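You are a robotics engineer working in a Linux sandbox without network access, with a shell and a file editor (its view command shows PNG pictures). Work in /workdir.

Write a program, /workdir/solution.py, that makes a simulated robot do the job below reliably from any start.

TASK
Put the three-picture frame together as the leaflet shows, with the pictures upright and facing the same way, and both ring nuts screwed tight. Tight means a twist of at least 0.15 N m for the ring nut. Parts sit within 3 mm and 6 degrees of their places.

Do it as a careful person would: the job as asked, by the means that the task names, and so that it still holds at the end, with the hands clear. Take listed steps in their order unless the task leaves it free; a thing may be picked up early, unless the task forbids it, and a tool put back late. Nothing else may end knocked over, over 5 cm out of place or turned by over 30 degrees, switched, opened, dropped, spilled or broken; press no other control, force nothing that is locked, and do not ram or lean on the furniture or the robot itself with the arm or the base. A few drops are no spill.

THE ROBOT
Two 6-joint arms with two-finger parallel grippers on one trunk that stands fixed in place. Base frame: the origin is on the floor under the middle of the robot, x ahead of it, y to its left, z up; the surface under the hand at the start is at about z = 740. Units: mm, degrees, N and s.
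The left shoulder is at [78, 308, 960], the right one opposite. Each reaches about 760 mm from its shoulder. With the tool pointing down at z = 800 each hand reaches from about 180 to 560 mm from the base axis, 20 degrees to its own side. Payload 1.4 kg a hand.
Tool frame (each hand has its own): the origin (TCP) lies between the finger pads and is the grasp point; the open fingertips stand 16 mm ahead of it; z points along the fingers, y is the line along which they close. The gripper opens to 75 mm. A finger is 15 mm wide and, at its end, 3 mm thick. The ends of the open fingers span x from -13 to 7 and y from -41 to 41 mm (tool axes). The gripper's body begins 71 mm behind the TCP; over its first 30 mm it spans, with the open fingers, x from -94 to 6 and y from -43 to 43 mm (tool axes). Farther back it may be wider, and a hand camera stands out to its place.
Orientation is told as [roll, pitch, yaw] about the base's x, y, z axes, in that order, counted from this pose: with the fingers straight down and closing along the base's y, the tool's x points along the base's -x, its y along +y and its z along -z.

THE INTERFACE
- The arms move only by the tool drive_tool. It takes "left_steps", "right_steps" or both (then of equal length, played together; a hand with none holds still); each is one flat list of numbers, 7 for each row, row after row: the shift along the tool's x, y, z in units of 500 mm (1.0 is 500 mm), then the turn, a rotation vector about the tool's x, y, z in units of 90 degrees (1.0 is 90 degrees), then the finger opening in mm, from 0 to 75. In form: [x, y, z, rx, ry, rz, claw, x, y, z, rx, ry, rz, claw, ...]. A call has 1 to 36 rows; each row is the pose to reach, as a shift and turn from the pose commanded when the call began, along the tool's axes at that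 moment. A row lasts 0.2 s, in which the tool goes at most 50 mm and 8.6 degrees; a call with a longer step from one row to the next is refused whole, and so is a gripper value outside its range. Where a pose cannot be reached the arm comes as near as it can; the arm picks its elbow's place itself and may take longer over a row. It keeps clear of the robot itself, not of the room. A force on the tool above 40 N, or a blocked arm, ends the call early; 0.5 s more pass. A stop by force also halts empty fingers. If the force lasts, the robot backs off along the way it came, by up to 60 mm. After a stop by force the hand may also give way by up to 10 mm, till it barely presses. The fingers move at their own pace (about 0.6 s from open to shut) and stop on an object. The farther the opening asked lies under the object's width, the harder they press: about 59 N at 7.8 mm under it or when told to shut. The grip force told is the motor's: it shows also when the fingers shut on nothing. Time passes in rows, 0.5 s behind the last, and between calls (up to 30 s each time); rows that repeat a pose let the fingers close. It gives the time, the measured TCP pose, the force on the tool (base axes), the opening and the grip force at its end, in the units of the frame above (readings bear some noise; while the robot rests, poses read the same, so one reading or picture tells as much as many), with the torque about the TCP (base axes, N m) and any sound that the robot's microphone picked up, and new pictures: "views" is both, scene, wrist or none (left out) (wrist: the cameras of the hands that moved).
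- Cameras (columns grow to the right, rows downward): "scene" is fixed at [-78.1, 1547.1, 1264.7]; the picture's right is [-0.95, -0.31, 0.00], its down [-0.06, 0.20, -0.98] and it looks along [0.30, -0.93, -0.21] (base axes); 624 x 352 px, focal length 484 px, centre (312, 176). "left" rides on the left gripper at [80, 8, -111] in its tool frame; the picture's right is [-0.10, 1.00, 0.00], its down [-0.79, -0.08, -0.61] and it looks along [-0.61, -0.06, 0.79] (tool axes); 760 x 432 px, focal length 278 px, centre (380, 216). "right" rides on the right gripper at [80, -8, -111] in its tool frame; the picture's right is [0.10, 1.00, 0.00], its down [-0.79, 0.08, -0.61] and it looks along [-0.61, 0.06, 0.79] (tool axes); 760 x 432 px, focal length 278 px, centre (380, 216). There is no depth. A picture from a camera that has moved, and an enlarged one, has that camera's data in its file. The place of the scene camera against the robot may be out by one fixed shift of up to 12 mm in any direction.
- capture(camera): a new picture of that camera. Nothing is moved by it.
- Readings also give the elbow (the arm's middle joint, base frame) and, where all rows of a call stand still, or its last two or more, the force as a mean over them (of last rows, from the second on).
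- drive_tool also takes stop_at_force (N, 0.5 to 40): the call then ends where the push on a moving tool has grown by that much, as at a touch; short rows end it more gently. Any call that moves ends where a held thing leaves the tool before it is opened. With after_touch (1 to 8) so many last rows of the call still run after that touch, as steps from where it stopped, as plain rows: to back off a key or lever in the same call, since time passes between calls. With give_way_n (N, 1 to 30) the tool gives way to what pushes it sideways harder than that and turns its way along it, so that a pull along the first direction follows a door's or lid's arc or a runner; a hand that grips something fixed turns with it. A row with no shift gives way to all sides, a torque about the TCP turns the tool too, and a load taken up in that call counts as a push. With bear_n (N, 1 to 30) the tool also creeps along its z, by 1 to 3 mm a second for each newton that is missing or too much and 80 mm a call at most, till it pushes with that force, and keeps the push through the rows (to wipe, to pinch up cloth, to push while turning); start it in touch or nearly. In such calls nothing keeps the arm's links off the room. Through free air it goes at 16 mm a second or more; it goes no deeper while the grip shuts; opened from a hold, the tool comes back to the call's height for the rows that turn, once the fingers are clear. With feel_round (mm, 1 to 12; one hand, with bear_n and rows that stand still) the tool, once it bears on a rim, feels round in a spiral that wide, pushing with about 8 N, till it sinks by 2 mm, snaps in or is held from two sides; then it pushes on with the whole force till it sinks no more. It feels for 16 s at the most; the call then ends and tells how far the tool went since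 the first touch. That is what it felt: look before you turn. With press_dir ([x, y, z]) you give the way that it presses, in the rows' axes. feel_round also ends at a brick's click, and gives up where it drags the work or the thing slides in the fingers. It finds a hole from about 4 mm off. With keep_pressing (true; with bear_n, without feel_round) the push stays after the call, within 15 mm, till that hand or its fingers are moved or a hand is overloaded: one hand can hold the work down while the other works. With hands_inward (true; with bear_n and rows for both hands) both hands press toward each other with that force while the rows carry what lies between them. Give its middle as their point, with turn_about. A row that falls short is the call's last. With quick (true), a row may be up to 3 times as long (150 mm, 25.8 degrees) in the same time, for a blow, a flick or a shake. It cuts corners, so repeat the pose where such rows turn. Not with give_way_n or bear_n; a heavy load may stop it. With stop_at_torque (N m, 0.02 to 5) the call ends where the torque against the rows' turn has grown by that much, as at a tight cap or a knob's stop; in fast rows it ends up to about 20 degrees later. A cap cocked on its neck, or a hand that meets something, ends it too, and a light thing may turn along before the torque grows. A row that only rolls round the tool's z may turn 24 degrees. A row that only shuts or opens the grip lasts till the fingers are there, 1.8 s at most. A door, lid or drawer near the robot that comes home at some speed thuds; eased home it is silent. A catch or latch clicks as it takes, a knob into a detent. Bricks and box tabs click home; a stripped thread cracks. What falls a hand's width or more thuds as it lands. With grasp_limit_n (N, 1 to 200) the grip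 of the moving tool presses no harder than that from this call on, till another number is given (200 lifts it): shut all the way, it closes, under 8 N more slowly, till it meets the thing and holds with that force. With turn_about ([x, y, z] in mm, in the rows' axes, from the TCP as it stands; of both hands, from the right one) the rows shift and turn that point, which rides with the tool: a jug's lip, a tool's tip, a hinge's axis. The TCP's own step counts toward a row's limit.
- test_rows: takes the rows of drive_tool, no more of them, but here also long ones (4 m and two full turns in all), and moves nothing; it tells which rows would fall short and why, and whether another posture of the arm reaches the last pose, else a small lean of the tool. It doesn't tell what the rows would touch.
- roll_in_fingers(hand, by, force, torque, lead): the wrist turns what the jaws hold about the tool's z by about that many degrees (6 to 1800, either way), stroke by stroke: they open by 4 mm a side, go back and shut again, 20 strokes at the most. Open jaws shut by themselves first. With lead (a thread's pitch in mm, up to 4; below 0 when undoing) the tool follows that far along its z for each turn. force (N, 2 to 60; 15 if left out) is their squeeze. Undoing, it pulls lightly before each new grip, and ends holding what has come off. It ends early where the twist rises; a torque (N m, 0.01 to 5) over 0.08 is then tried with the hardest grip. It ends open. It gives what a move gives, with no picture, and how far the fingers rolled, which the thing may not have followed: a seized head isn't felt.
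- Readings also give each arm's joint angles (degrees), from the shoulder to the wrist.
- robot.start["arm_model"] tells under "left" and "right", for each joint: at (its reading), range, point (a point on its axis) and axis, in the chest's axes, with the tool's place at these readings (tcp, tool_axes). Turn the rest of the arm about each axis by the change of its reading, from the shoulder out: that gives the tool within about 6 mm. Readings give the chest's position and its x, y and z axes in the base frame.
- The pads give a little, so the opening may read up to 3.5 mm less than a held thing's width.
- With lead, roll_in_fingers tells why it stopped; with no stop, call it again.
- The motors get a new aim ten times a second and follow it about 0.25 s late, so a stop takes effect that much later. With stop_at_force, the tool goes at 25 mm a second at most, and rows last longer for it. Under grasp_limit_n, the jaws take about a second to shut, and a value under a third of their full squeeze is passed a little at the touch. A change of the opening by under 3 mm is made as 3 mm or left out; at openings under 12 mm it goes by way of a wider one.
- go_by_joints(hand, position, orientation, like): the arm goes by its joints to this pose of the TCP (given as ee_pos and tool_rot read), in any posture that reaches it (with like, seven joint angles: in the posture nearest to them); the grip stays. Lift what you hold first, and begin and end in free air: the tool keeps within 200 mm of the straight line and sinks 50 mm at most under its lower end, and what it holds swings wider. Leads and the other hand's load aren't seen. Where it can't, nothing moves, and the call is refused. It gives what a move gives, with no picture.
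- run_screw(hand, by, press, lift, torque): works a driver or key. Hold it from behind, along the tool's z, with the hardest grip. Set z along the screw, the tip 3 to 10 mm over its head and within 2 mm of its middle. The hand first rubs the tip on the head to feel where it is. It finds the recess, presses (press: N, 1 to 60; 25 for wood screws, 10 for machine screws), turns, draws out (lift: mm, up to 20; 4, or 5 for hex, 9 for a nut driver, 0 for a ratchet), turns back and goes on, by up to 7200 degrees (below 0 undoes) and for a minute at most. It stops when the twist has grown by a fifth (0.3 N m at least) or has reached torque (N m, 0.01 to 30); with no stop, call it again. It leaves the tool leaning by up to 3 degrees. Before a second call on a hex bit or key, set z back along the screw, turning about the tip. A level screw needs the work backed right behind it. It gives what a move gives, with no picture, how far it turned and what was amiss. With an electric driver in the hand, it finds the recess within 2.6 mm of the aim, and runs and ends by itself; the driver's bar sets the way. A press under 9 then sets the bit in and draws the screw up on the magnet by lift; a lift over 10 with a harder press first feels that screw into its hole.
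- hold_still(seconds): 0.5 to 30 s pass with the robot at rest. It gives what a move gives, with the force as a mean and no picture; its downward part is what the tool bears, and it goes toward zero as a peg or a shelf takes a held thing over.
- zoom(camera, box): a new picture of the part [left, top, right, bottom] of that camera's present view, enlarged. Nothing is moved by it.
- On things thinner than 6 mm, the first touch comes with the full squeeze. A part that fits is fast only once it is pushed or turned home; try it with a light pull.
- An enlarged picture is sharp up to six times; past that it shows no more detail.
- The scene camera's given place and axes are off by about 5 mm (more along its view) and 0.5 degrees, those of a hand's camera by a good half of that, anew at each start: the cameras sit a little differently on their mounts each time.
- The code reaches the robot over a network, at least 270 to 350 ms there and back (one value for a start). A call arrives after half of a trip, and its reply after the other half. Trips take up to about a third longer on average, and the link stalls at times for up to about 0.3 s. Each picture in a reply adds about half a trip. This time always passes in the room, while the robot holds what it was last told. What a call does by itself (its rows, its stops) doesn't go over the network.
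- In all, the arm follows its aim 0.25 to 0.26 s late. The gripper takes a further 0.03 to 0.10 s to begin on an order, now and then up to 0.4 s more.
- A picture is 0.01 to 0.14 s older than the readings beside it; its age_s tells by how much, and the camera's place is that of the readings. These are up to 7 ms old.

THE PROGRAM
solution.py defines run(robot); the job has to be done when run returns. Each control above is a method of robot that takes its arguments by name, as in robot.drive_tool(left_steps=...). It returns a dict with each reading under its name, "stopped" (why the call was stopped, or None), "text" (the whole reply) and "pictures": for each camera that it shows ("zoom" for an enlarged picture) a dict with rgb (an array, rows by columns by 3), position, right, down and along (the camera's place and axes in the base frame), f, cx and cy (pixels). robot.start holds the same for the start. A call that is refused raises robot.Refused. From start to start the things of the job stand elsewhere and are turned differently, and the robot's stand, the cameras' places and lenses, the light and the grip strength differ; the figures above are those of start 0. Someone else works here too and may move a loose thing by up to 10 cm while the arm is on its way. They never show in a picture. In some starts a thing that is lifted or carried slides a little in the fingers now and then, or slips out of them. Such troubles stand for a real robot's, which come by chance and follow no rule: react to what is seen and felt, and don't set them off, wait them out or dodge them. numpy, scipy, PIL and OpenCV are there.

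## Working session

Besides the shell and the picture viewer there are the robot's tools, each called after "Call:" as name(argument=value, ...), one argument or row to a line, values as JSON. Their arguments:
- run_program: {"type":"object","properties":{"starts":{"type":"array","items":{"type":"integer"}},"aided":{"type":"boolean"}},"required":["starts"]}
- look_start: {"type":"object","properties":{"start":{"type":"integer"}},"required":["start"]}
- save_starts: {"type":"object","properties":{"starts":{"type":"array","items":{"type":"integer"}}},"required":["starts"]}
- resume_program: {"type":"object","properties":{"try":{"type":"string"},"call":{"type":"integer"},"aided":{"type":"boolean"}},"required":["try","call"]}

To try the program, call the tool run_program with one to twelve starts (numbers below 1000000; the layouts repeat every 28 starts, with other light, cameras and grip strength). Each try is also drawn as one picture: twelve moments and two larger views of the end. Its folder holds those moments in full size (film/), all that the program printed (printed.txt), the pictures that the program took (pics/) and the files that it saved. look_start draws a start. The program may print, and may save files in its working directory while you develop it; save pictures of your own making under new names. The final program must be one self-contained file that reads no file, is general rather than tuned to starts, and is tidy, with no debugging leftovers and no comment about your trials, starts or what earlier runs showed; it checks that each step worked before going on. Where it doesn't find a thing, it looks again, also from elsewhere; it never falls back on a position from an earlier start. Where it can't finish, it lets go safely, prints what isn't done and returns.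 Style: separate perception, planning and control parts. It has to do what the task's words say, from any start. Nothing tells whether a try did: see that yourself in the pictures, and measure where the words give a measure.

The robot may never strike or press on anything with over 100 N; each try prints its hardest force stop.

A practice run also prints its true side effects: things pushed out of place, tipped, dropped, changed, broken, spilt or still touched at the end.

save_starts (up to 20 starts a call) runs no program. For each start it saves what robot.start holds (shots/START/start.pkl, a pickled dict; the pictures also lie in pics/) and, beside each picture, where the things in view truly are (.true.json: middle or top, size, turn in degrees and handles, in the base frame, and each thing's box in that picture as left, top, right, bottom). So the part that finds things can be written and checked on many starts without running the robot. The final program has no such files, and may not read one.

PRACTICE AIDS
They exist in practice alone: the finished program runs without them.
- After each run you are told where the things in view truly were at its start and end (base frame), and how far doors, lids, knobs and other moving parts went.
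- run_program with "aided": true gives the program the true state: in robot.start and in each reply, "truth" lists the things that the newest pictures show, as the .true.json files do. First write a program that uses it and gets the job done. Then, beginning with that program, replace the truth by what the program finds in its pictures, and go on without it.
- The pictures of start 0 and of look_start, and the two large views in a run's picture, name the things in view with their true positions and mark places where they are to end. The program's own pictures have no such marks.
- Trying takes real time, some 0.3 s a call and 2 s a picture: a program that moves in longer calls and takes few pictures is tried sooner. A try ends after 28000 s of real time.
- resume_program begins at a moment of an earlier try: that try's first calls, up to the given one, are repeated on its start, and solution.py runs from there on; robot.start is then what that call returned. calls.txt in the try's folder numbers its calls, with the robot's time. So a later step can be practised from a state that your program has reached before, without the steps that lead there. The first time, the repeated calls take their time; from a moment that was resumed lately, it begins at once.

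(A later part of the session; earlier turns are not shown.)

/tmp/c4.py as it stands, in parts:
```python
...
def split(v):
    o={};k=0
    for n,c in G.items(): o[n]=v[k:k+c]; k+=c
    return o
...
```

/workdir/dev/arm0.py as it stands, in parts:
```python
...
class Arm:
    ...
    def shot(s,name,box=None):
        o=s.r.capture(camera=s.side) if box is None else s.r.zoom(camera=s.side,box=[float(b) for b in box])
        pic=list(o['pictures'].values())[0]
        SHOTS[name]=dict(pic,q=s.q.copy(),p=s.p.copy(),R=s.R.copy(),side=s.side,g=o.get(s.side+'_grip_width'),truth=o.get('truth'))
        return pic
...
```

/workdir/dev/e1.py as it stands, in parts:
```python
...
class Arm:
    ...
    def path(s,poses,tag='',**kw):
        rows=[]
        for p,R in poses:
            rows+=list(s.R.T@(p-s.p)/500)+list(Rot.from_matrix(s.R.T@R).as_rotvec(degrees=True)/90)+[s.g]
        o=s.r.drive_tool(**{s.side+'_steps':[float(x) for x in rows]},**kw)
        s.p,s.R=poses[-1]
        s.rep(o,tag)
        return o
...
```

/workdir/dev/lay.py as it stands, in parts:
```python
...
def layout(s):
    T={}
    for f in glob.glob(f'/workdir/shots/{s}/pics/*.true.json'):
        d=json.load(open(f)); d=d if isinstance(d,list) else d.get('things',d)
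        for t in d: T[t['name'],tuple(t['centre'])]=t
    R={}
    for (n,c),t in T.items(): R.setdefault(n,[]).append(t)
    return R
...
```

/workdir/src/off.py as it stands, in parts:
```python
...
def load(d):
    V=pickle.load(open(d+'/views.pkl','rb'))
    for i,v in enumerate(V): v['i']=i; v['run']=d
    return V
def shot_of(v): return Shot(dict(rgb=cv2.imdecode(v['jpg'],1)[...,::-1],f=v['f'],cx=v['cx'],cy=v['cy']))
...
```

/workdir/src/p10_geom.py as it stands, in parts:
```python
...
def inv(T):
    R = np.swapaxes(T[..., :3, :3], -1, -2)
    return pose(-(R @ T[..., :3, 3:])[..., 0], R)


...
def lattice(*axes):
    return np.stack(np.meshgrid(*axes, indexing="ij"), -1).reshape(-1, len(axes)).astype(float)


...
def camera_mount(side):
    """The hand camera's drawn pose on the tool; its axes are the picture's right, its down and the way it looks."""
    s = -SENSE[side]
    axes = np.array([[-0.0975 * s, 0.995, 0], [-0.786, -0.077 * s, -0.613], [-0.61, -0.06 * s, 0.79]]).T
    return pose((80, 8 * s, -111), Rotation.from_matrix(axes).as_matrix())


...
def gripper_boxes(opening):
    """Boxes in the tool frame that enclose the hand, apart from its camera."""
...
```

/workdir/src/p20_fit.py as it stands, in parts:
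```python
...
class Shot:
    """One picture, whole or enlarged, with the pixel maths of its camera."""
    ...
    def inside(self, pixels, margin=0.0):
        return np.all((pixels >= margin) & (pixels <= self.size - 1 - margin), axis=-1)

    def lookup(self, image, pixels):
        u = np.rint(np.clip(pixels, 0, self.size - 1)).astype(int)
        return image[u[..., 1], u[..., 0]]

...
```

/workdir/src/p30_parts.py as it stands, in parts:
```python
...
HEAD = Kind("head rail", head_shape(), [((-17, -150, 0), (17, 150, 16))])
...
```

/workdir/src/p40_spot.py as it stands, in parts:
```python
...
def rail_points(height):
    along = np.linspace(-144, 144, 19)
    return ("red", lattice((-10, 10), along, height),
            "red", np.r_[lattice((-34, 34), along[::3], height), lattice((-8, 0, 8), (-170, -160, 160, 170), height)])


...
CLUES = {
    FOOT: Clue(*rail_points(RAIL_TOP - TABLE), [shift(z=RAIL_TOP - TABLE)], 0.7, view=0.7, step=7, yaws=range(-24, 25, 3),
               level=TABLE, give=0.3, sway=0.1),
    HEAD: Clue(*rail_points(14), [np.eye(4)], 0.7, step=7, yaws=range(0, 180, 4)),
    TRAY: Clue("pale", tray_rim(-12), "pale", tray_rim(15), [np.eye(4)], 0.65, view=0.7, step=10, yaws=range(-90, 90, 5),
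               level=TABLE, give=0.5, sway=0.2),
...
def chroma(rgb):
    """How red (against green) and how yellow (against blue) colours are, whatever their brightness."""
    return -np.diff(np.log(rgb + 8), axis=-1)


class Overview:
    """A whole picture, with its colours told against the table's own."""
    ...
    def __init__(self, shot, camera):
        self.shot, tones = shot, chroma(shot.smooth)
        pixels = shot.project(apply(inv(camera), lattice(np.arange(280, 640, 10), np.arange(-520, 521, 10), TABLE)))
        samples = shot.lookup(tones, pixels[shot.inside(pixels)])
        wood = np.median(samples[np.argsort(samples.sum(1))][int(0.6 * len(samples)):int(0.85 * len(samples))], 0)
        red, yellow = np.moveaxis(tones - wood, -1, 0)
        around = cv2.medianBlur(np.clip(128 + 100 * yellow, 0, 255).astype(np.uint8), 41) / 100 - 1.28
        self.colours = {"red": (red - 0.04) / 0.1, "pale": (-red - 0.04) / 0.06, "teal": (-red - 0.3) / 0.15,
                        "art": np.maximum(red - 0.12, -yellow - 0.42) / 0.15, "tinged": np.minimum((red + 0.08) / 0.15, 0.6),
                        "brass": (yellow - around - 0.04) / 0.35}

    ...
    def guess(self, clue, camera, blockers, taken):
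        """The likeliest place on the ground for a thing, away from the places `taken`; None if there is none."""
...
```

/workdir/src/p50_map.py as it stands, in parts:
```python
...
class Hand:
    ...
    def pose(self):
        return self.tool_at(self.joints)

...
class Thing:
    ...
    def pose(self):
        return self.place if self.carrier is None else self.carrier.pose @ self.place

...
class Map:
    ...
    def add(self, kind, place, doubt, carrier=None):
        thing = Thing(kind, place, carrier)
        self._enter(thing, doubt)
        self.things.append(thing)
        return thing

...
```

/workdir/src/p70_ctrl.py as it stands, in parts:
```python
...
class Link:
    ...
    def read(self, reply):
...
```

```bash
cd /workdir; W=130 ./nt 030_start13 | awk '/DONE.*finding/{f=1} f' | grep 'PECK\|seen \[\|^  seen\|POST\|DONE\|^move\|TROUBLE' | grep -v aim | head -30;  W=130 ./nt 030_start17 | awk '/DONE.*finding/{f=1} f' | grep 'PECK\|^  seen\|POST\|DONE\|^move\|TROUBLE' | head -18; W=130 ./nt 030_start0 | awk '/DONE.*finding/{f=1} f' | grep 'PECK\|^  seen\|POST\|DONE\|^move\|TROUBLE' | head -14; grep -h -B3 -A3 'STOP' runs/02[345]_start4/notes.txt | cut -c1-160 | head -40
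```

```text
DONE c50 t107 finding the parts
move post 0.47 left lean 10 17.90 [361.39 -3.11 740.26] False
move post 0.01 right lean 20 17.90 [468.07 -112.06 767.16] True
  PECK c83 [-0.84 -0.62 -3.24]
  seen [-1.04 0.72 8.69 0.08 0.13 0.28]
  PECK c93 [-1.11 -1.12 -3.25]
  seen [-2.07 -0.96 8.67 -0.28 0.29 0.34]
  PECK c101 [0.63 0.01 -1.18]
  seen [1.58 0.06 -1.27 -0.11 -0.22 0.03]
POST -40.55 [1.71 0.19 -1.34 -0.06 -0.48 0.72] ([465.0, -120.0, 810.0], 91.0, 0)
DONE c106 t218 post 1
move post 0.80 left lean 10 17.90 [359.64 -2.61 740.46] False
move post 0.33 right lean 20 20.00 [467.56 -192.62 767.19] True
  PECK c139 [-2.26 -0.10 -3.61]
  seen [-0.01 1.52 -0.78 0.44 0.52 -0.03]
POST -121.60 [0.07 0.95 -1.33 -0.99 -0.11 -0.34] ([465.0, -201.0, 810.0], -90.0, 0)
DONE c144 t294 post 2
move post 0.51 left lean 10 17.90 [359.53 -3.27 740.39] False
move post 0.06 right lean 30 17.90 [465.02 -31.13 767.15] True
  PECK c180 [1.21 0.90 -0.92]
  seen [-0.24 -0.43 8.82 -0.17 0.24 -0.03]
  PECK c191 [-0.40 -0.06 -3.30]
  seen [-1.18 0.33 9.02 -0.28 -0.02 -0.09]
  PECK c200 [0.41 -0.92 -2.86]
  seen [2.52 0.70 -1.65 -0.24 -0.22 -0.00]
POST 40.55 [0.81 -0.10 -1.21 -0.28 1.30 -0.54] ([466.0, -39.0, 810.0], -89.0, 0)
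DONE c205 t413 post 3
move post 0.50 left lean 30 20.00 [463.70 50.37 767.26] True
TROUBLE c223 the post is not seen in the fingers
  PECK c234 [-0.74 0.60 -3.40]
DONE c56 t115 finding the parts
move post 0.49 left lean 40 17.90 [468.62 -59.11 767.00] True
  PECK c72 [-0.53 0.67 -2.71]
  seen [5.05 -6.41 10.10 -0.80 -1.42 -0.38]
  PECK c80 [0.95 -0.12 -2.30]
  seen [1.39 -0.32 0.05 0.66 -0.18 -0.30]
POST -40.55 [0.88 -0.31 -0.43 0.21 1.05 0.01] ([466.0, -71.0, 810.0], -90.0, 0)
DONE c85 t167 post 1
move post 0.88 left lean 10 17.90 [360.33 -21.73 739.92] False
move post 0.42 right lean 30 20.00 [468.26 -140.72 767.00] True
  PECK c117 [-2.51 -1.43 -3.06]
  seen [-4.30 -2.89 9.31 -0.12 0.86 -1.21]
  PECK c126 [1.31 -0.14 -3.04]
  seen [0.32 1.51 -0.46 0.18 0.25 -0.39]
POST -121.60 [0.41 1.42 -0.86 -0.29 0.04 -0.55] ([466.0, -152.0, 810.0], -90.0, 0)
DONE c131 t264 post 2
move post 0.47 left lean 30 20.00 [466.14 21.76 767.00] True
  PECK c148 [0.42 -0.27 -2.41]
DONE c83 t233 finding the parts
move post 0.36 right lean 30 20.00 [454.37 -177.69 767.00] True
  PECK c102 [-0.24 0.56 -2.08]
  seen [-2.22 -1.03 9.64 0.11 0.22 -0.80]
  PECK c110 [-0.77 -0.15 -1.96]
  seen [-3.10 -1.45 9.27 0.06 0.12 -0.79]
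  PECK c118 [-0.41 -0.73 -2.54]
  seen [-2.22 -2.06 9.87 0.19 0.17 -0.86]
  PECK c126 [0.10 -0.81 -2.42]
  seen [-1.21 -0.80 9.76 0.32 0.28 -0.63]
  PECK c132 [0.06 -0.85 -1.90]
  seen [0.10 1.51 -0.26 0.03 -0.01 0.16]
POST -40.55 [-0.32 2.43 -1.14 -0.33 0.02 1.17] ([466.0, -170.0, 810.0], -90.0, 0)
DONE c137 t326 post 1
  v258 r ring nut z2.5 sup 0.16 64 LOST [-4.37 -1.55 1.40 0.12 0.62 -30.62] sd [1.00 1.00 1.10 0.60 0.60 8.00] 0.3s
  nut back False z 91.18 gap 3.84 yaw -2.3 hand 95.0 ([509.0, -24.0, 905.0], 68.0, 5) ([515.0, -131.0, 868.0], 90.0, 5)
grip c686 F [0.40 3.00 0.50] M [-0.06 -0.06 -0.15] w 35.00 14.80 
STOP 687 stopped in row 17 (right hand): the held thing left the tool; the commanded pose is now the measured one
KEY 687 heard thud
CHECKPOINT fail call 687
--
  v160 l head rail z2.8 sup 0.78 40  [1.02 0.04 -1.05 -0.04 -0.71 -0.02] sd [1.20 1.20 1.20 0.30 0.30 0.20] 0.6s
  v161 l ring nut z2.8 sup 0.82 74  [-0.59 0.11 0.03 -0.19 0.33 0.40] sd [0.60 0.40 0.60 0.50 0.50 5.00] 0.0s
  nut z 91.62 yaw 1.0 ([515.0, 11.0, 887.0], 91.0, 0) ([515.0, -129.0, 856.0], 90.0, 0)
STOP 596 stopped in row 1 (left hand): the held thing left the tool; the commanded pose is now the measured one
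CHECKPOINT fail call 596
--
  v154 l head rail z2.8 sup 0.76 35  [-0.90 0.30 -0.46 0.10 -0.50 0.11] sd [1.20 1.20 1.20 0.30 0.30 0.20] 0.6s
  v155 l ring nut z2.8 sup 0.85 74  [-0.71 -0.20 0.16 -0.16 0.25 0.52] sd [0.60 0.40 0.60 0.50 0.50 5.00] 0.0s
  nut z 91.73 yaw -1.2 ([515.0, 11.0, 887.0], 88.0, 0) ([515.0, -130.0, 856.0], 90.0, 0)
STOP 591 stopped in row 1 (left hand): the held thing left the tool; the commanded pose is now the measured one
  v156 l foot rail z2.5 sup 0.99 17  [0.65 1.92 -0.30 0.11 -0.44 -0.09] sd [1.70 1.50 1.50 0.30 0.40 0.30] 0.3s
  v157 l head rail z2.5 sup 0.76 46  [0.40 1.04 -0.24 0.09 0.30 -0.19] sd [0.30 1.30 1.50 0.30 0.30 0.10] 0.2s
  v158 l ring nut z2.5 sup 0.82 66  [-0.22 0.24 -0.07 -0.75 -0.17 -24.20] sd [0.50 0.30 0.50 0.50 0.50 25.00] 0.1s
```

```bash
cd /workdir; grep -n 'D v.*head' runs/030_start0/notes.txt | head; python3 - <<'E'
import pickle,numpy as np,cv2,glob
fs=sorted(glob.glob('runs/030_start0/pics/*right*.png')); print(len(fs), fs[:12])
E
ls runs/030_start0/pics | head -40 | tr '\n' ' '
```

```text
511:D v302 r head rail score 0.83  sup [0.94] 69 at 430,-391 tilt 1 dz 3 true 16
727:D v463 r head rail score 0.80  sup [0.94] 68 at 430,-391 tilt 1 dz 3 true 18
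815:D v549 l head rail score 0.77 LOST sup [0.70] 69 at 367,-412 tilt 3 dz 11 true 75
825:D v559 r head rail score 0.72  sup [0.56] 60 at 360,-419 tilt 1 dz -3 true 82
920:D v653 l head rail score 0.76  sup [0.77] 59 at 367,-412 tilt 0 dz -2 true 75
54 ['runs/030_start0/pics/000_right.png', 'runs/030_start0/pics/038_right.png', 'runs/030_start0/pics/045_right.png', 'runs/030_start0/pics/052_right.png', 'runs/030_start0/pics/066_right.png', 'runs/030_start0/pics/069_right.png', 'runs/030_start0/pics/071_right.png', 'runs/030_start0/pics/087_right.png', 'runs/030_start0/pics/090_right.png', 'runs/030_start0/pics/092_right.png', 'runs/030_start0/pics/095_right.png', 'runs/030_start0/pics/105_right.png']
000_left.json 000_left.png 000_right.json 000_right.png 000_scene.json 000_scene.png 006_zoom.json 006_zoom.png 008_zoom.json 008_zoom.png 012_zoom.json 012_zoom.png 014_zoom.json 014_zoom.png 017_left.json 017_left.png 018_zoom.json 018_zoom.png 019_zoom.json 019_zoom.png 020_zoom.json 020_zoom.png 022_zoom.json 022_zoom.png 023_zoom.json 023_zoom.png 024_zoom.json 024_zoom.png 026_zoom.json 026_zoom.png 029_left.json 029_left.png 030_zoom.json 030_zoom.png 031_zoom.json 031_zoom.png 034_left.json 034_left.png 038_right.json 038_right.png 
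```

```bash
cd /workdir; python3 - <<'E'
import numpy as np,cv2
ims=[cv2.imread(f'runs/030_start0/pics/{n}_right.png')[::-1,::-1] for n in ('038','045','052','066')]
m=np.vstack([np.hstack(ims[:2]),np.hstack(ims[2:])]); cv2.imwrite('view/a.png',cv2.resize(m,None,fx=.9,fy=.9,interpolation=cv2.INTER_AREA))
E
```

```text
(no output)
```

View /workdir/view/a.png

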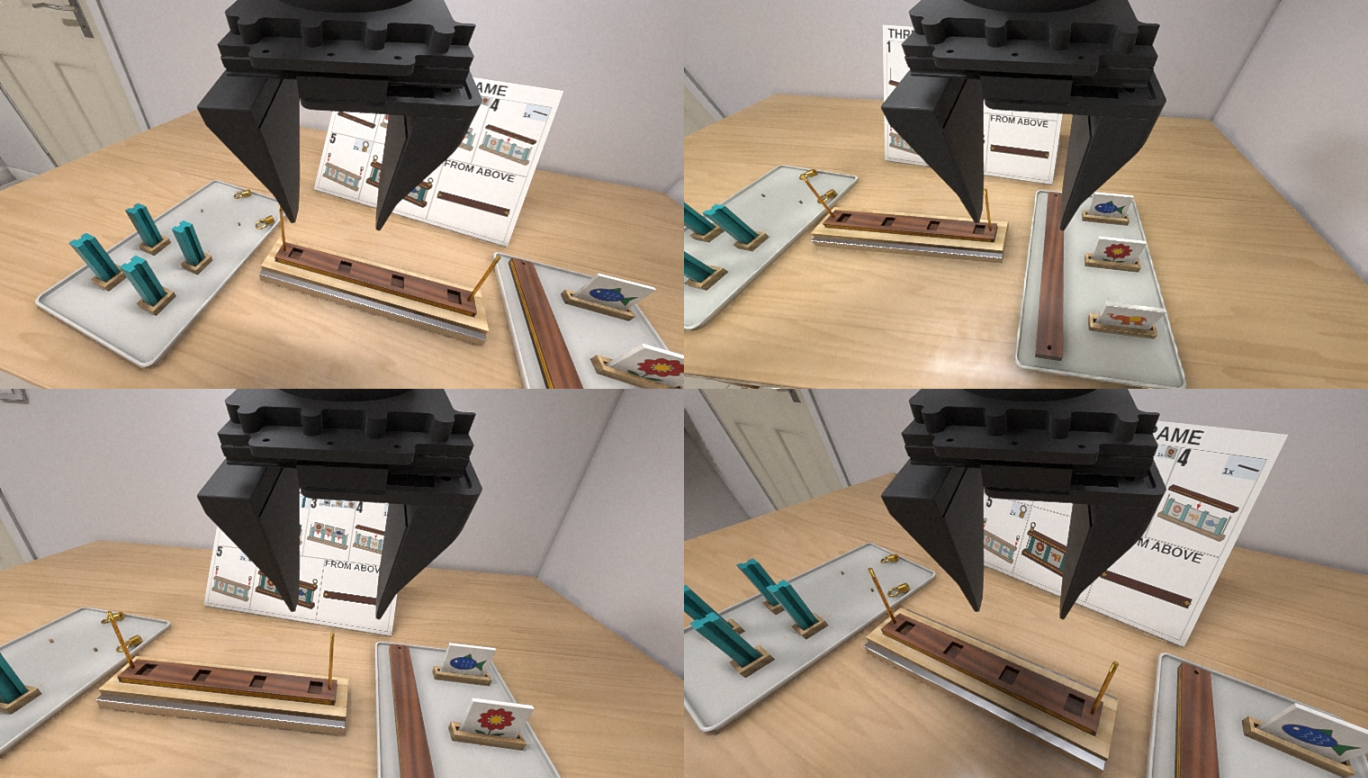

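```bash
cd /workdir; W=120 ./nt 030_start0 | awk '/picture 3/{f=1} f' | grep 'TROUBLE\|D v.*head\|^move\|^take\|ends\|put down\|R miss' | head -50
```

```text
TROUBLE c352 no head rail is to be seen
D v302 r head rail score 0.83  sup [0.94] 69 at 430,-391 tilt 1 dz 3 true 16
move head rail 0.17 right lean 20 34.00 [455.23 -137.21 846.71] True
take head rail right miss [0.85 -0.66 -2.44 -0.16 -0.00 -0.36] width 33.60
  ends [1.33 0.76 96.33] [1.71 0.76 95.21]
  ends [0.48 0.83 95.95] [1.18 0.83 95.11]
  ends [1.62 0.12 95.32] [0.28 0.12 95.32]
  ends [1.25 0.64 95.42] [-0.14 0.64 95.13]
  ends [-0.37 0.68 95.59] [0.02 0.68 95.19]
  ends [-0.48 -0.02 95.44] [0.18 -0.02 95.12]
TROUBLE c479 the head rail does not go onto the rods
put down 5 [0.34 -0.73 0.19]
D v463 r head rail score 0.80  sup [0.94] 68 at 430,-391 tilt 1 dz 3 true 18
move head rail 0.18 right lean 20 34.00 [456.67 -138.52 846.91] True
TROUBLE c511 the head rail is not where it was
D v549 l head rail score 0.77 LOST sup [0.70] 69 at 367,-412 tilt 3 dz 11 true 75
D v559 r head rail score 0.72  sup [0.56] 60 at 360,-419 tilt 1 dz -3 true 82
TROUBLE c567 no head rail is to be seen
D v653 l head rail score 0.76  sup [0.77] 59 at 367,-412 tilt 0 dz -2 true 75
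move head rail 0.19 right lean 20 34.00 [456.79 -138.02 846.53] True
take head rail right miss [-0.69 -0.42 -4.25 0.17 -0.12 -0.37] width 33.60
  ends [-0.89 -0.22 97.51] [-1.31 -0.30 90.70]
  ends [0.51 0.19 95.68] [-0.96 0.13 90.20]
  ends [1.12 1.49 95.08] [0.23 1.44 90.06]
  ends [-0.93 -0.65 94.92] [-1.18 -0.70 89.56]
  ends [-1.39 -0.92 94.01] [-1.83 -0.97 88.81]
  ends [-1.48 -0.72 97.90] [-2.72 -0.87 88.69]
TROUBLE c721 the head rail does not go onto the rods
put down 5 [-2.11 0.36 0.81]
```

```bash
cd /workdir; cat > dev/clue.py <<'E'
import sys
exec(open('src/off.py').read().split("if __name__")[0])
sys.path.insert(0,'dev'); from lay import layout
SCORE=[0]
import os
for d in sorted(glob.glob('runs/027_start*'))+sorted(glob.glob('runs/030_start*')):
    s=int(d.split('start')[1])%28
    if s>19: continue
    L=layout(s); t=L['head rail'][0]; V=load(d); seen=set(); out=[]
    for v in V[:110]:
        if v['f']<300 and v['side']=='right' and v['call'] not in seen and len(seen)<4:
            seen.add(v['call']); sh=shot_of(v); ov=Overview(sh,v['camera']); bl=v['blockers'][:2]
            g=ov.guess(CLUES[HEAD],v['camera'],bl,[pose(inv(np.eye(4))[:3,3]+(L['frame holder'][0]['centre']))])
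            out.append('%.2f/%s'%(SCORE[0],'-' if g is None else '%d'%np.hypot(*(g[:2,3]-t['centre'][:2]))))
    print(d[5:],*out,flush=True)
E
python3 dev/clue.py
python3 - <<'E'
import sys; sys.path.insert(0,'dev'); from sub import *
sub('src/p40_spot.py','''        wood = np.median(samples[np.argsort(samples.sum(1))][int(0.6 * len(samples)):int(0.85 * len(samples))], 0)
        red, yellow = np.moveaxis(tones - wood, -1, 0)
''','''        wood = np.argsort(samples.sum(1))[int(0.6 * len(samples)):int(0.85 * len(samples))]
        red, yellow = np.moveaxis(tones - np.median(samples[wood], 0), -1, 0)
        light = np.log(shot.smooth.mean(2) + 8)
        dark = np.median(shot.lookup(light, pixels[shot.inside(pixels)])[wood]) - light
''','''{"red": (red - 0.04) / 0.1,''','''{"red": np.maximum((red - 0.04) / 0.1, np.minimum((dark - 0.12) / 0.15, (red + 0.14) / 0.06)),''')
E
python3 dev/clue.py
```

```text
027_start12
027_start17
027_start19
027_start3
027_start44
027_start5
027_start7
027_start8
030_start0 0.70/- 0.70/- 0.70/- 0.70/-
030_start13 0.70/- 0.70/- 0.70/- 0.70/-
030_start17 0.70/- 0.70/- 0.70/- 0.70/-
030_start2 0.70/- 0.79/48 0.70/- 0.70/-
030_start4 0.71/78 0.70/- 0.76/58 0.70/-
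027_start12
027_start17
027_start19
027_start3
027_start44
027_start5
027_start7
027_start8
030_start0 0.70/- 0.70/- 0.70/- 0.70/-
030_start13 0.70/- 0.70/- 0.70/- 0.70/-
030_start17 0.70/- 0.70/- 0.70/- 0.70/-
030_start2 0.70/- 0.79/48 0.70/- 0.70/-
030_start4 0.71/78 0.70/- 0.76/58 0.70/-Traceback (most recent call last):
  File "/workdir/dev/clue.py", line 13, in <module>
    g=ov.guess(CLUES[HEAD],v['camera'],bl,[pose(inv(np.eye(4))[:3,3]+(L['frame holder'][0]['centre']))])
                                                                      ~^^^^^^^^^^^^^^^^
KeyError: 'frame holder'
Traceback (most recent call last):
  File "<stdin>", line 2, in <module>
  File "/workdir/dev/sub.py", line 2, in sub
    f='/workdir/src/'+f; s=open(f).read()
                           ~~~~^^^
FileNotFoundError: [Errno 2] No such file or directory: '/workdir/src/src/p40_spot.py'
Traceback (most recent call last):
  File "/workdir/dev/clue.py", line 13, in <module>
    g=ov.guess(CLUES[HEAD],v['camera'],bl,[pose(inv(np.eye(4))[:3,3]+(L['frame holder'][0]['centre']))])
                                                                      ~^^^^^^^^^^^^^^^^
KeyError: 'frame holder'
```

```bash
cd /workdir; cat dev/sub.py; grep -h 'D v.*head' runs/027*/notes.txt runs/030_start{2,4,6,13,17}/notes.txt | cut -c1-110; grep -n 'head rail\|TROUBLE' runs/030_start0/notes.txt | awk -F: '$1>725 && $1<945' | cut -c1-150 | head -30
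```

```text
def sub(f,*pairs):
    f='/workdir/src/'+f; s=open(f).read()
    for a,b in zip(pairs[::2],pairs[1::2]):
        assert s.count(a)==1,(f,a,s.count(a)); s=s.replace(a,b)
    open(f,'w').write(s)
def between(f,a,b,new):
    f='/workdir/src/'+f; s=open(f).read(); i=s.index(a); j=s.index(b,i+1) if b else len(s)
    open(f,'w').write(s[:i]+new+s[j:])
D v26 r head rail score 0.79  sup [0.68] 59 at 444,-391 tilt 1 dz -0 true 48
D v213 r head rail score 0.71  sup [0.71] 61 at 444,-391 tilt 1 dz -0 true 48
D v410 l head rail score 0.95  sup [0.85] 74 at 388,-398 tilt 0 dz 1 true 8
D v578 l head rail score 0.86  sup [0.87] 64 at 381,-398 tilt 0 dz 1 true 15
D v964 r head rail score 0.81  sup [0.70] 58 at 416,-398 tilt 1 dz -2 true 17
D v6 l head rail score 0.88  sup [0.91] 67 at 486,-391 tilt 0 dz -1 true 13
D v6 l head rail score 0.95  sup [0.88] 78 at 542,-244 tilt 1 dz -2 true 17
D v387 l head rail score 0.96  sup [0.88] 77 at 535,-251 tilt 1 dz -2 true 9
D v426 l head rail score 0.96  sup [0.88] 77 at 535,-251 tilt 1 dz -2 true 9
D v465 l head rail score 0.96  sup [0.89] 77 at 535,-251 tilt 1 dz -3 true 9
D v5 l head rail score 0.73  sup [0.84] 63 at 444,-328 tilt 0 dz -6 true 15
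D v6 l head rail score 0.92  sup [0.89] 72 at 458,-286 tilt 1 dz -0 true 15
D v162 l head rail score 0.91  sup [0.89] 71 at 465,-286 tilt 1 dz 0 true 18
727:D v463 r head rail score 0.80  sup [0.94] 68 at 430,-391 tilt 1 dz 3 true 18
730:  v466 r head rail z1.0 sup 0.63 35  [-0.68 -0.06 -0.56 0.06 -0.14 0.00] sd [0.50 1.10 1.60 0.30 0.40 0.20] 0.1s
736:move head rail 0.18 right lean 20 34.00 [456.67 -138.52 846.91] True
737:  v472 r head rail z1.0 sup 0.29 33 LOST [0.90 2.44 -1.73 0.76 -0.01 -0.41] sd [1.00 1.30 1.00 0.30 0.40 0.30] 0.2s
738:  v473 r head rail z1.0 sup 0.42 49 LOST [15.77 5.24 4.46 -0.67 -1.08 -0.65] sd [3.20 3.30 3.20 3.00 3.00 3.00] 0.4s
739:TROUBLE c511 the head rail is not where it was
815:D v549 l head rail score 0.77 LOST sup [0.70] 69 at 367,-412 tilt 3 dz 11 true 75
825:D v559 r head rail score 0.72  sup [0.56] 60 at 360,-419 tilt 1 dz -3 true 82
844:TROUBLE c567 no head rail is to be seen
920:D v653 l head rail score 0.76  sup [0.77] 59 at 367,-412 tilt 0 dz -2 true 75
921:move head rail 0.19 right lean 20 34.00 [456.79 -138.02 846.53] True
922:  v654 r head rail z1.0 sup 0.77 33  [0.54 2.03 -0.73 0.17 -0.03 -0.05] sd [1.80 1.30 1.00 0.40 0.40 0.60] 0.1s
923:  v655 r head rail z1.0 sup 0.84 27  [0.11 0.19 -0.26 -0.53 0.01 -0.10] sd [0.50 1.20 0.70 0.30 0.40 0.20] 0.0s
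925:take head rail right miss [-0.69 -0.42 -4.25 0.17 -0.12 -0.37] width 33.60
926:  v656 r head rail z1.0 sup 0.84 15  [0.53 -0.46 0.84 -1.60 -0.06 0.22] sd [0.30 1.20 1.10 1.60 0.40 0.40] 0.1s
928:  v658 r head rail z1.0 sup 0.99 16  [-0.31 0.36 1.37 1.16 0.01 0.45] sd [0.20 1.10 0.70 0.80 0.40 0.20] 0.0s
930:  v660 l head rail z2.0 sup 0.79 52  [-2.54 -1.55 -1.40 -0.71 -0.74 1.45] sd [1.00 1.50 1.10 0.60 0.50 0.30] 0.2s
932:  v662 l head rail z6.0 sup 0.67 51  [1.51 -2.32 0.67 -0.27 -0.32 0.62] sd [0.50 0.60 0.30 0.10 0.30 0.20] 0.4s
934:  v664 l head rail z3.4 sup 0.56 22  [0.20 -0.15 0.12 -0.08 -0.13 -0.00] sd [0.50 0.60 0.30 0.10 0.20 0.10] 0.3s
936:  v666 l head rail z1.4 sup 0.82 56  [0.42 -0.52 1.10 0.35 -0.13 -0.04] sd [0.60 0.50 0.50 0.20 0.30 0.20] 0.0s
938:  v668 l head rail z6.0 sup 0.47 23 LOST [0.40 -0.17 0.01 0.04 0.00 -0.08] sd [0.50 0.50 0.20 0.10 0.20 0.20] 0.4s
940:  v670 l head rail z4.4 sup 0.75 17  [-0.42 0.25 -0.05 0.17 0.36 -0.12] sd [0.50 0.50 0.20 0.10 0.20 0.20] 0.0s
942:  v672 l head rail z1.5 sup 0.81 52  [0.03 0.26 0.47 -0.07 -0.08 -0.17] sd [0.60 0.60 0.50 0.10 0.20 0.20] 0.0s
944:  v674 l head rail z6.0 sup 0.41 48 LOST [0.20 0.06 -0.10 -0.06 -0.00 -0.06] sd [0.50 0.60 0.20 0.10 0.20 0.20] 0.4s
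```

```bash
cd /workdir; python3 src/off.py runs/030_start0 463 472 473 653 654 660
```

```text
(no output)
```

View /workdir/view/a.png

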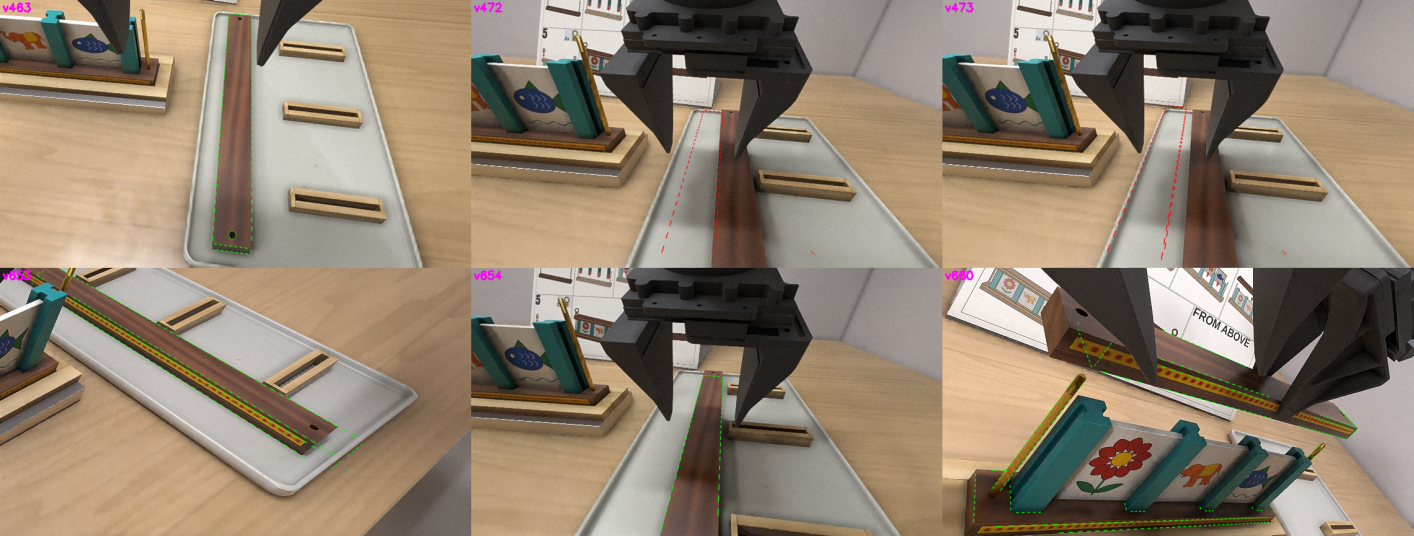

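```bash
cd /workdir; cp -r src src_030; python3 - <<'E'
import sys; sys.path.insert(0,'dev'); from sub import *
# colours
sub('p40_spot.py','''        samples = shot.lookup(tones, pixels[shot.inside(pixels)])
        wood = np.median(samples[np.argsort(samples.sum(1))][int(0.6 * len(samples)):int(0.85 * len(samples))], 0)
        red, yellow = np.moveaxis(tones - wood, -1, 0)
''','''        samples = shot.lookup(tones, pixels[shot.inside(pixels)])
        wood = np.median(samples[np.argsort(samples[:, :2].sum(1))][int(0.6 * len(samples)):int(0.85 * len(samples))], 0)
        red, yellow, light = np.moveaxis(tones - wood, -1, 0)
''','''shot, chroma(shot.smooth)''','''shot, np.dstack([chroma(shot.smooth), np.log(shot.smooth.mean(2) + 8)])''',
'''{"red": (red - 0.04) / 0.1, "pale"''','''{"walnut": np.maximum((red - 0.04) / 0.1, np.minimum((-light - 0.12) / 0.15, (red + 0.14) / 0.06)),
                        "pale"''','("red", lattice((-10','("walnut", lattice((-10','"red", np.r_[lattice((-34','"walnut", np.r_[lattice((-34')
E
cat > dev/clue.py <<'E'
import sys,json,os
exec(''.join(open(f).read() for f in sorted(glob.glob(sys.argv[1]+'/p[0-4]*.py'))) if 'glob' in dir() else 'import glob') 
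exec(''.join(open(f).read() for f in sorted(glob.glob(sys.argv[1]+'/p[0-4]*.py'))))
sys.path.insert(0,'dev'); from lay import layout
SCORE=[0]; CLUES[HEAD].least=0.3
for d in sorted(glob.glob('runs/027_start*'))+sorted(glob.glob('runs/030_start*')):
    s=int(d.split('start')[1])%28
    L=layout(s); t=L['head rail'][0]; out=[]
    for f in sorted(glob.glob(d+'/pics/*_right.png'))[1:4]:
        j=json.load(open(f[:-3]+'json')); sh=Shot(dict(rgb=cv2.imread(f)[...,::-1],f=j['f'],cx=j['cx'],cy=j['cy'])); cam=pose(j['position'],np.array([j['right'],j['down'],j['along']]).T)
        ov=Overview(sh,cam); bl=[(inv(camera_mount('right')),gripper_boxes(48),1.)]
        g=ov.guess(CLUES[HEAD],cam,bl,[pose((450,y,0)) for y in (-40,100,250)])
        out.append('%.2f/%s'%(SCORE[0],'-' if g is None else '%d,%d'%tuple(g[:2,3]-t['centre'][:2])))
    print(d[5:],*out,flush=True)
E
paste <(python3 dev/clue.py src_030) <(python3 dev/clue.py src | cut -d' ' -f2-) | column -t
```

```text
bash: column: command not found
```

```bash
cd /workdir; python3 dev/clue.py src_030 > /tmp/a & python3 dev/clue.py src | cut -d' ' -f2- > /tmp/b; wait; paste -d'|' /tmp/a /tmp/b
```

```text
027_start12 0.91/28,22 0.65/21,-6 0.62/49,211|0.97/28,15 0.83/14,-6 0.77/42,-6
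027_start17 0.71/59,-10 0.44/3,4 0.52/10,4|0.72/59,-17 0.95/-32,-3 0.79/10,4
027_start19 0.72/75,-8 0.33/-9,-8 0.53/47,-8|0.76/68,-8 0.55/-114,-358 0.71/54,-15
027_start3 0.54/140,-19 0.45/56,-12 0.54/84,-12|0.59/133,-19 0.89/21,-12 0.74/84,-12
027_start44 0.63/98,19 0.48/70,222 0.70/42,-23|0.67/91,19 0.57/77,215 0.71/42,-9
027_start5 0.76/51,22 0.44/23,1 0.59/65,1|0.83/44,22 1.00/30,1 0.87/30,1
027_start7 0.82/17,18 0.43/-4,4 0.80/10,4|0.86/10,18 0.69/3,11 1.00/3,4
027_start8 0.72/76,19 0.76/48,-2 0.80/41,-2|0.72/76,19 0.95/48,-2 1.00/41,-2
030_start0 0.66/100,32 0.68/37,4 0.73/100,4|0.69/100,25 0.87/23,4 0.63/373,46
030_start13 0.56/113,-14 0.41/8,119 0.42/323,196|0.61/113,-14 0.89/-6,0 0.65/330,196
030_start17 0.57/94,-10 0.50/-25,4 0.40/94,4|0.61/87,-17 0.95/-25,-3 0.59/276,256
030_start2 0.55/34,202 0.65/41,13 0.48/13,202|0.57/34,202 0.79/41,13 0.63/321,370
030_start4 0.71/64,24 0.55/78,241 0.83/71,3|0.72/64,17 0.63/-188,31 0.84/71,-4
030_start6 0.86/-5,0 0.47/-40,0 0.57/2,0|0.95/-5,-7 0.89/-33,0 0.88/2,0
```

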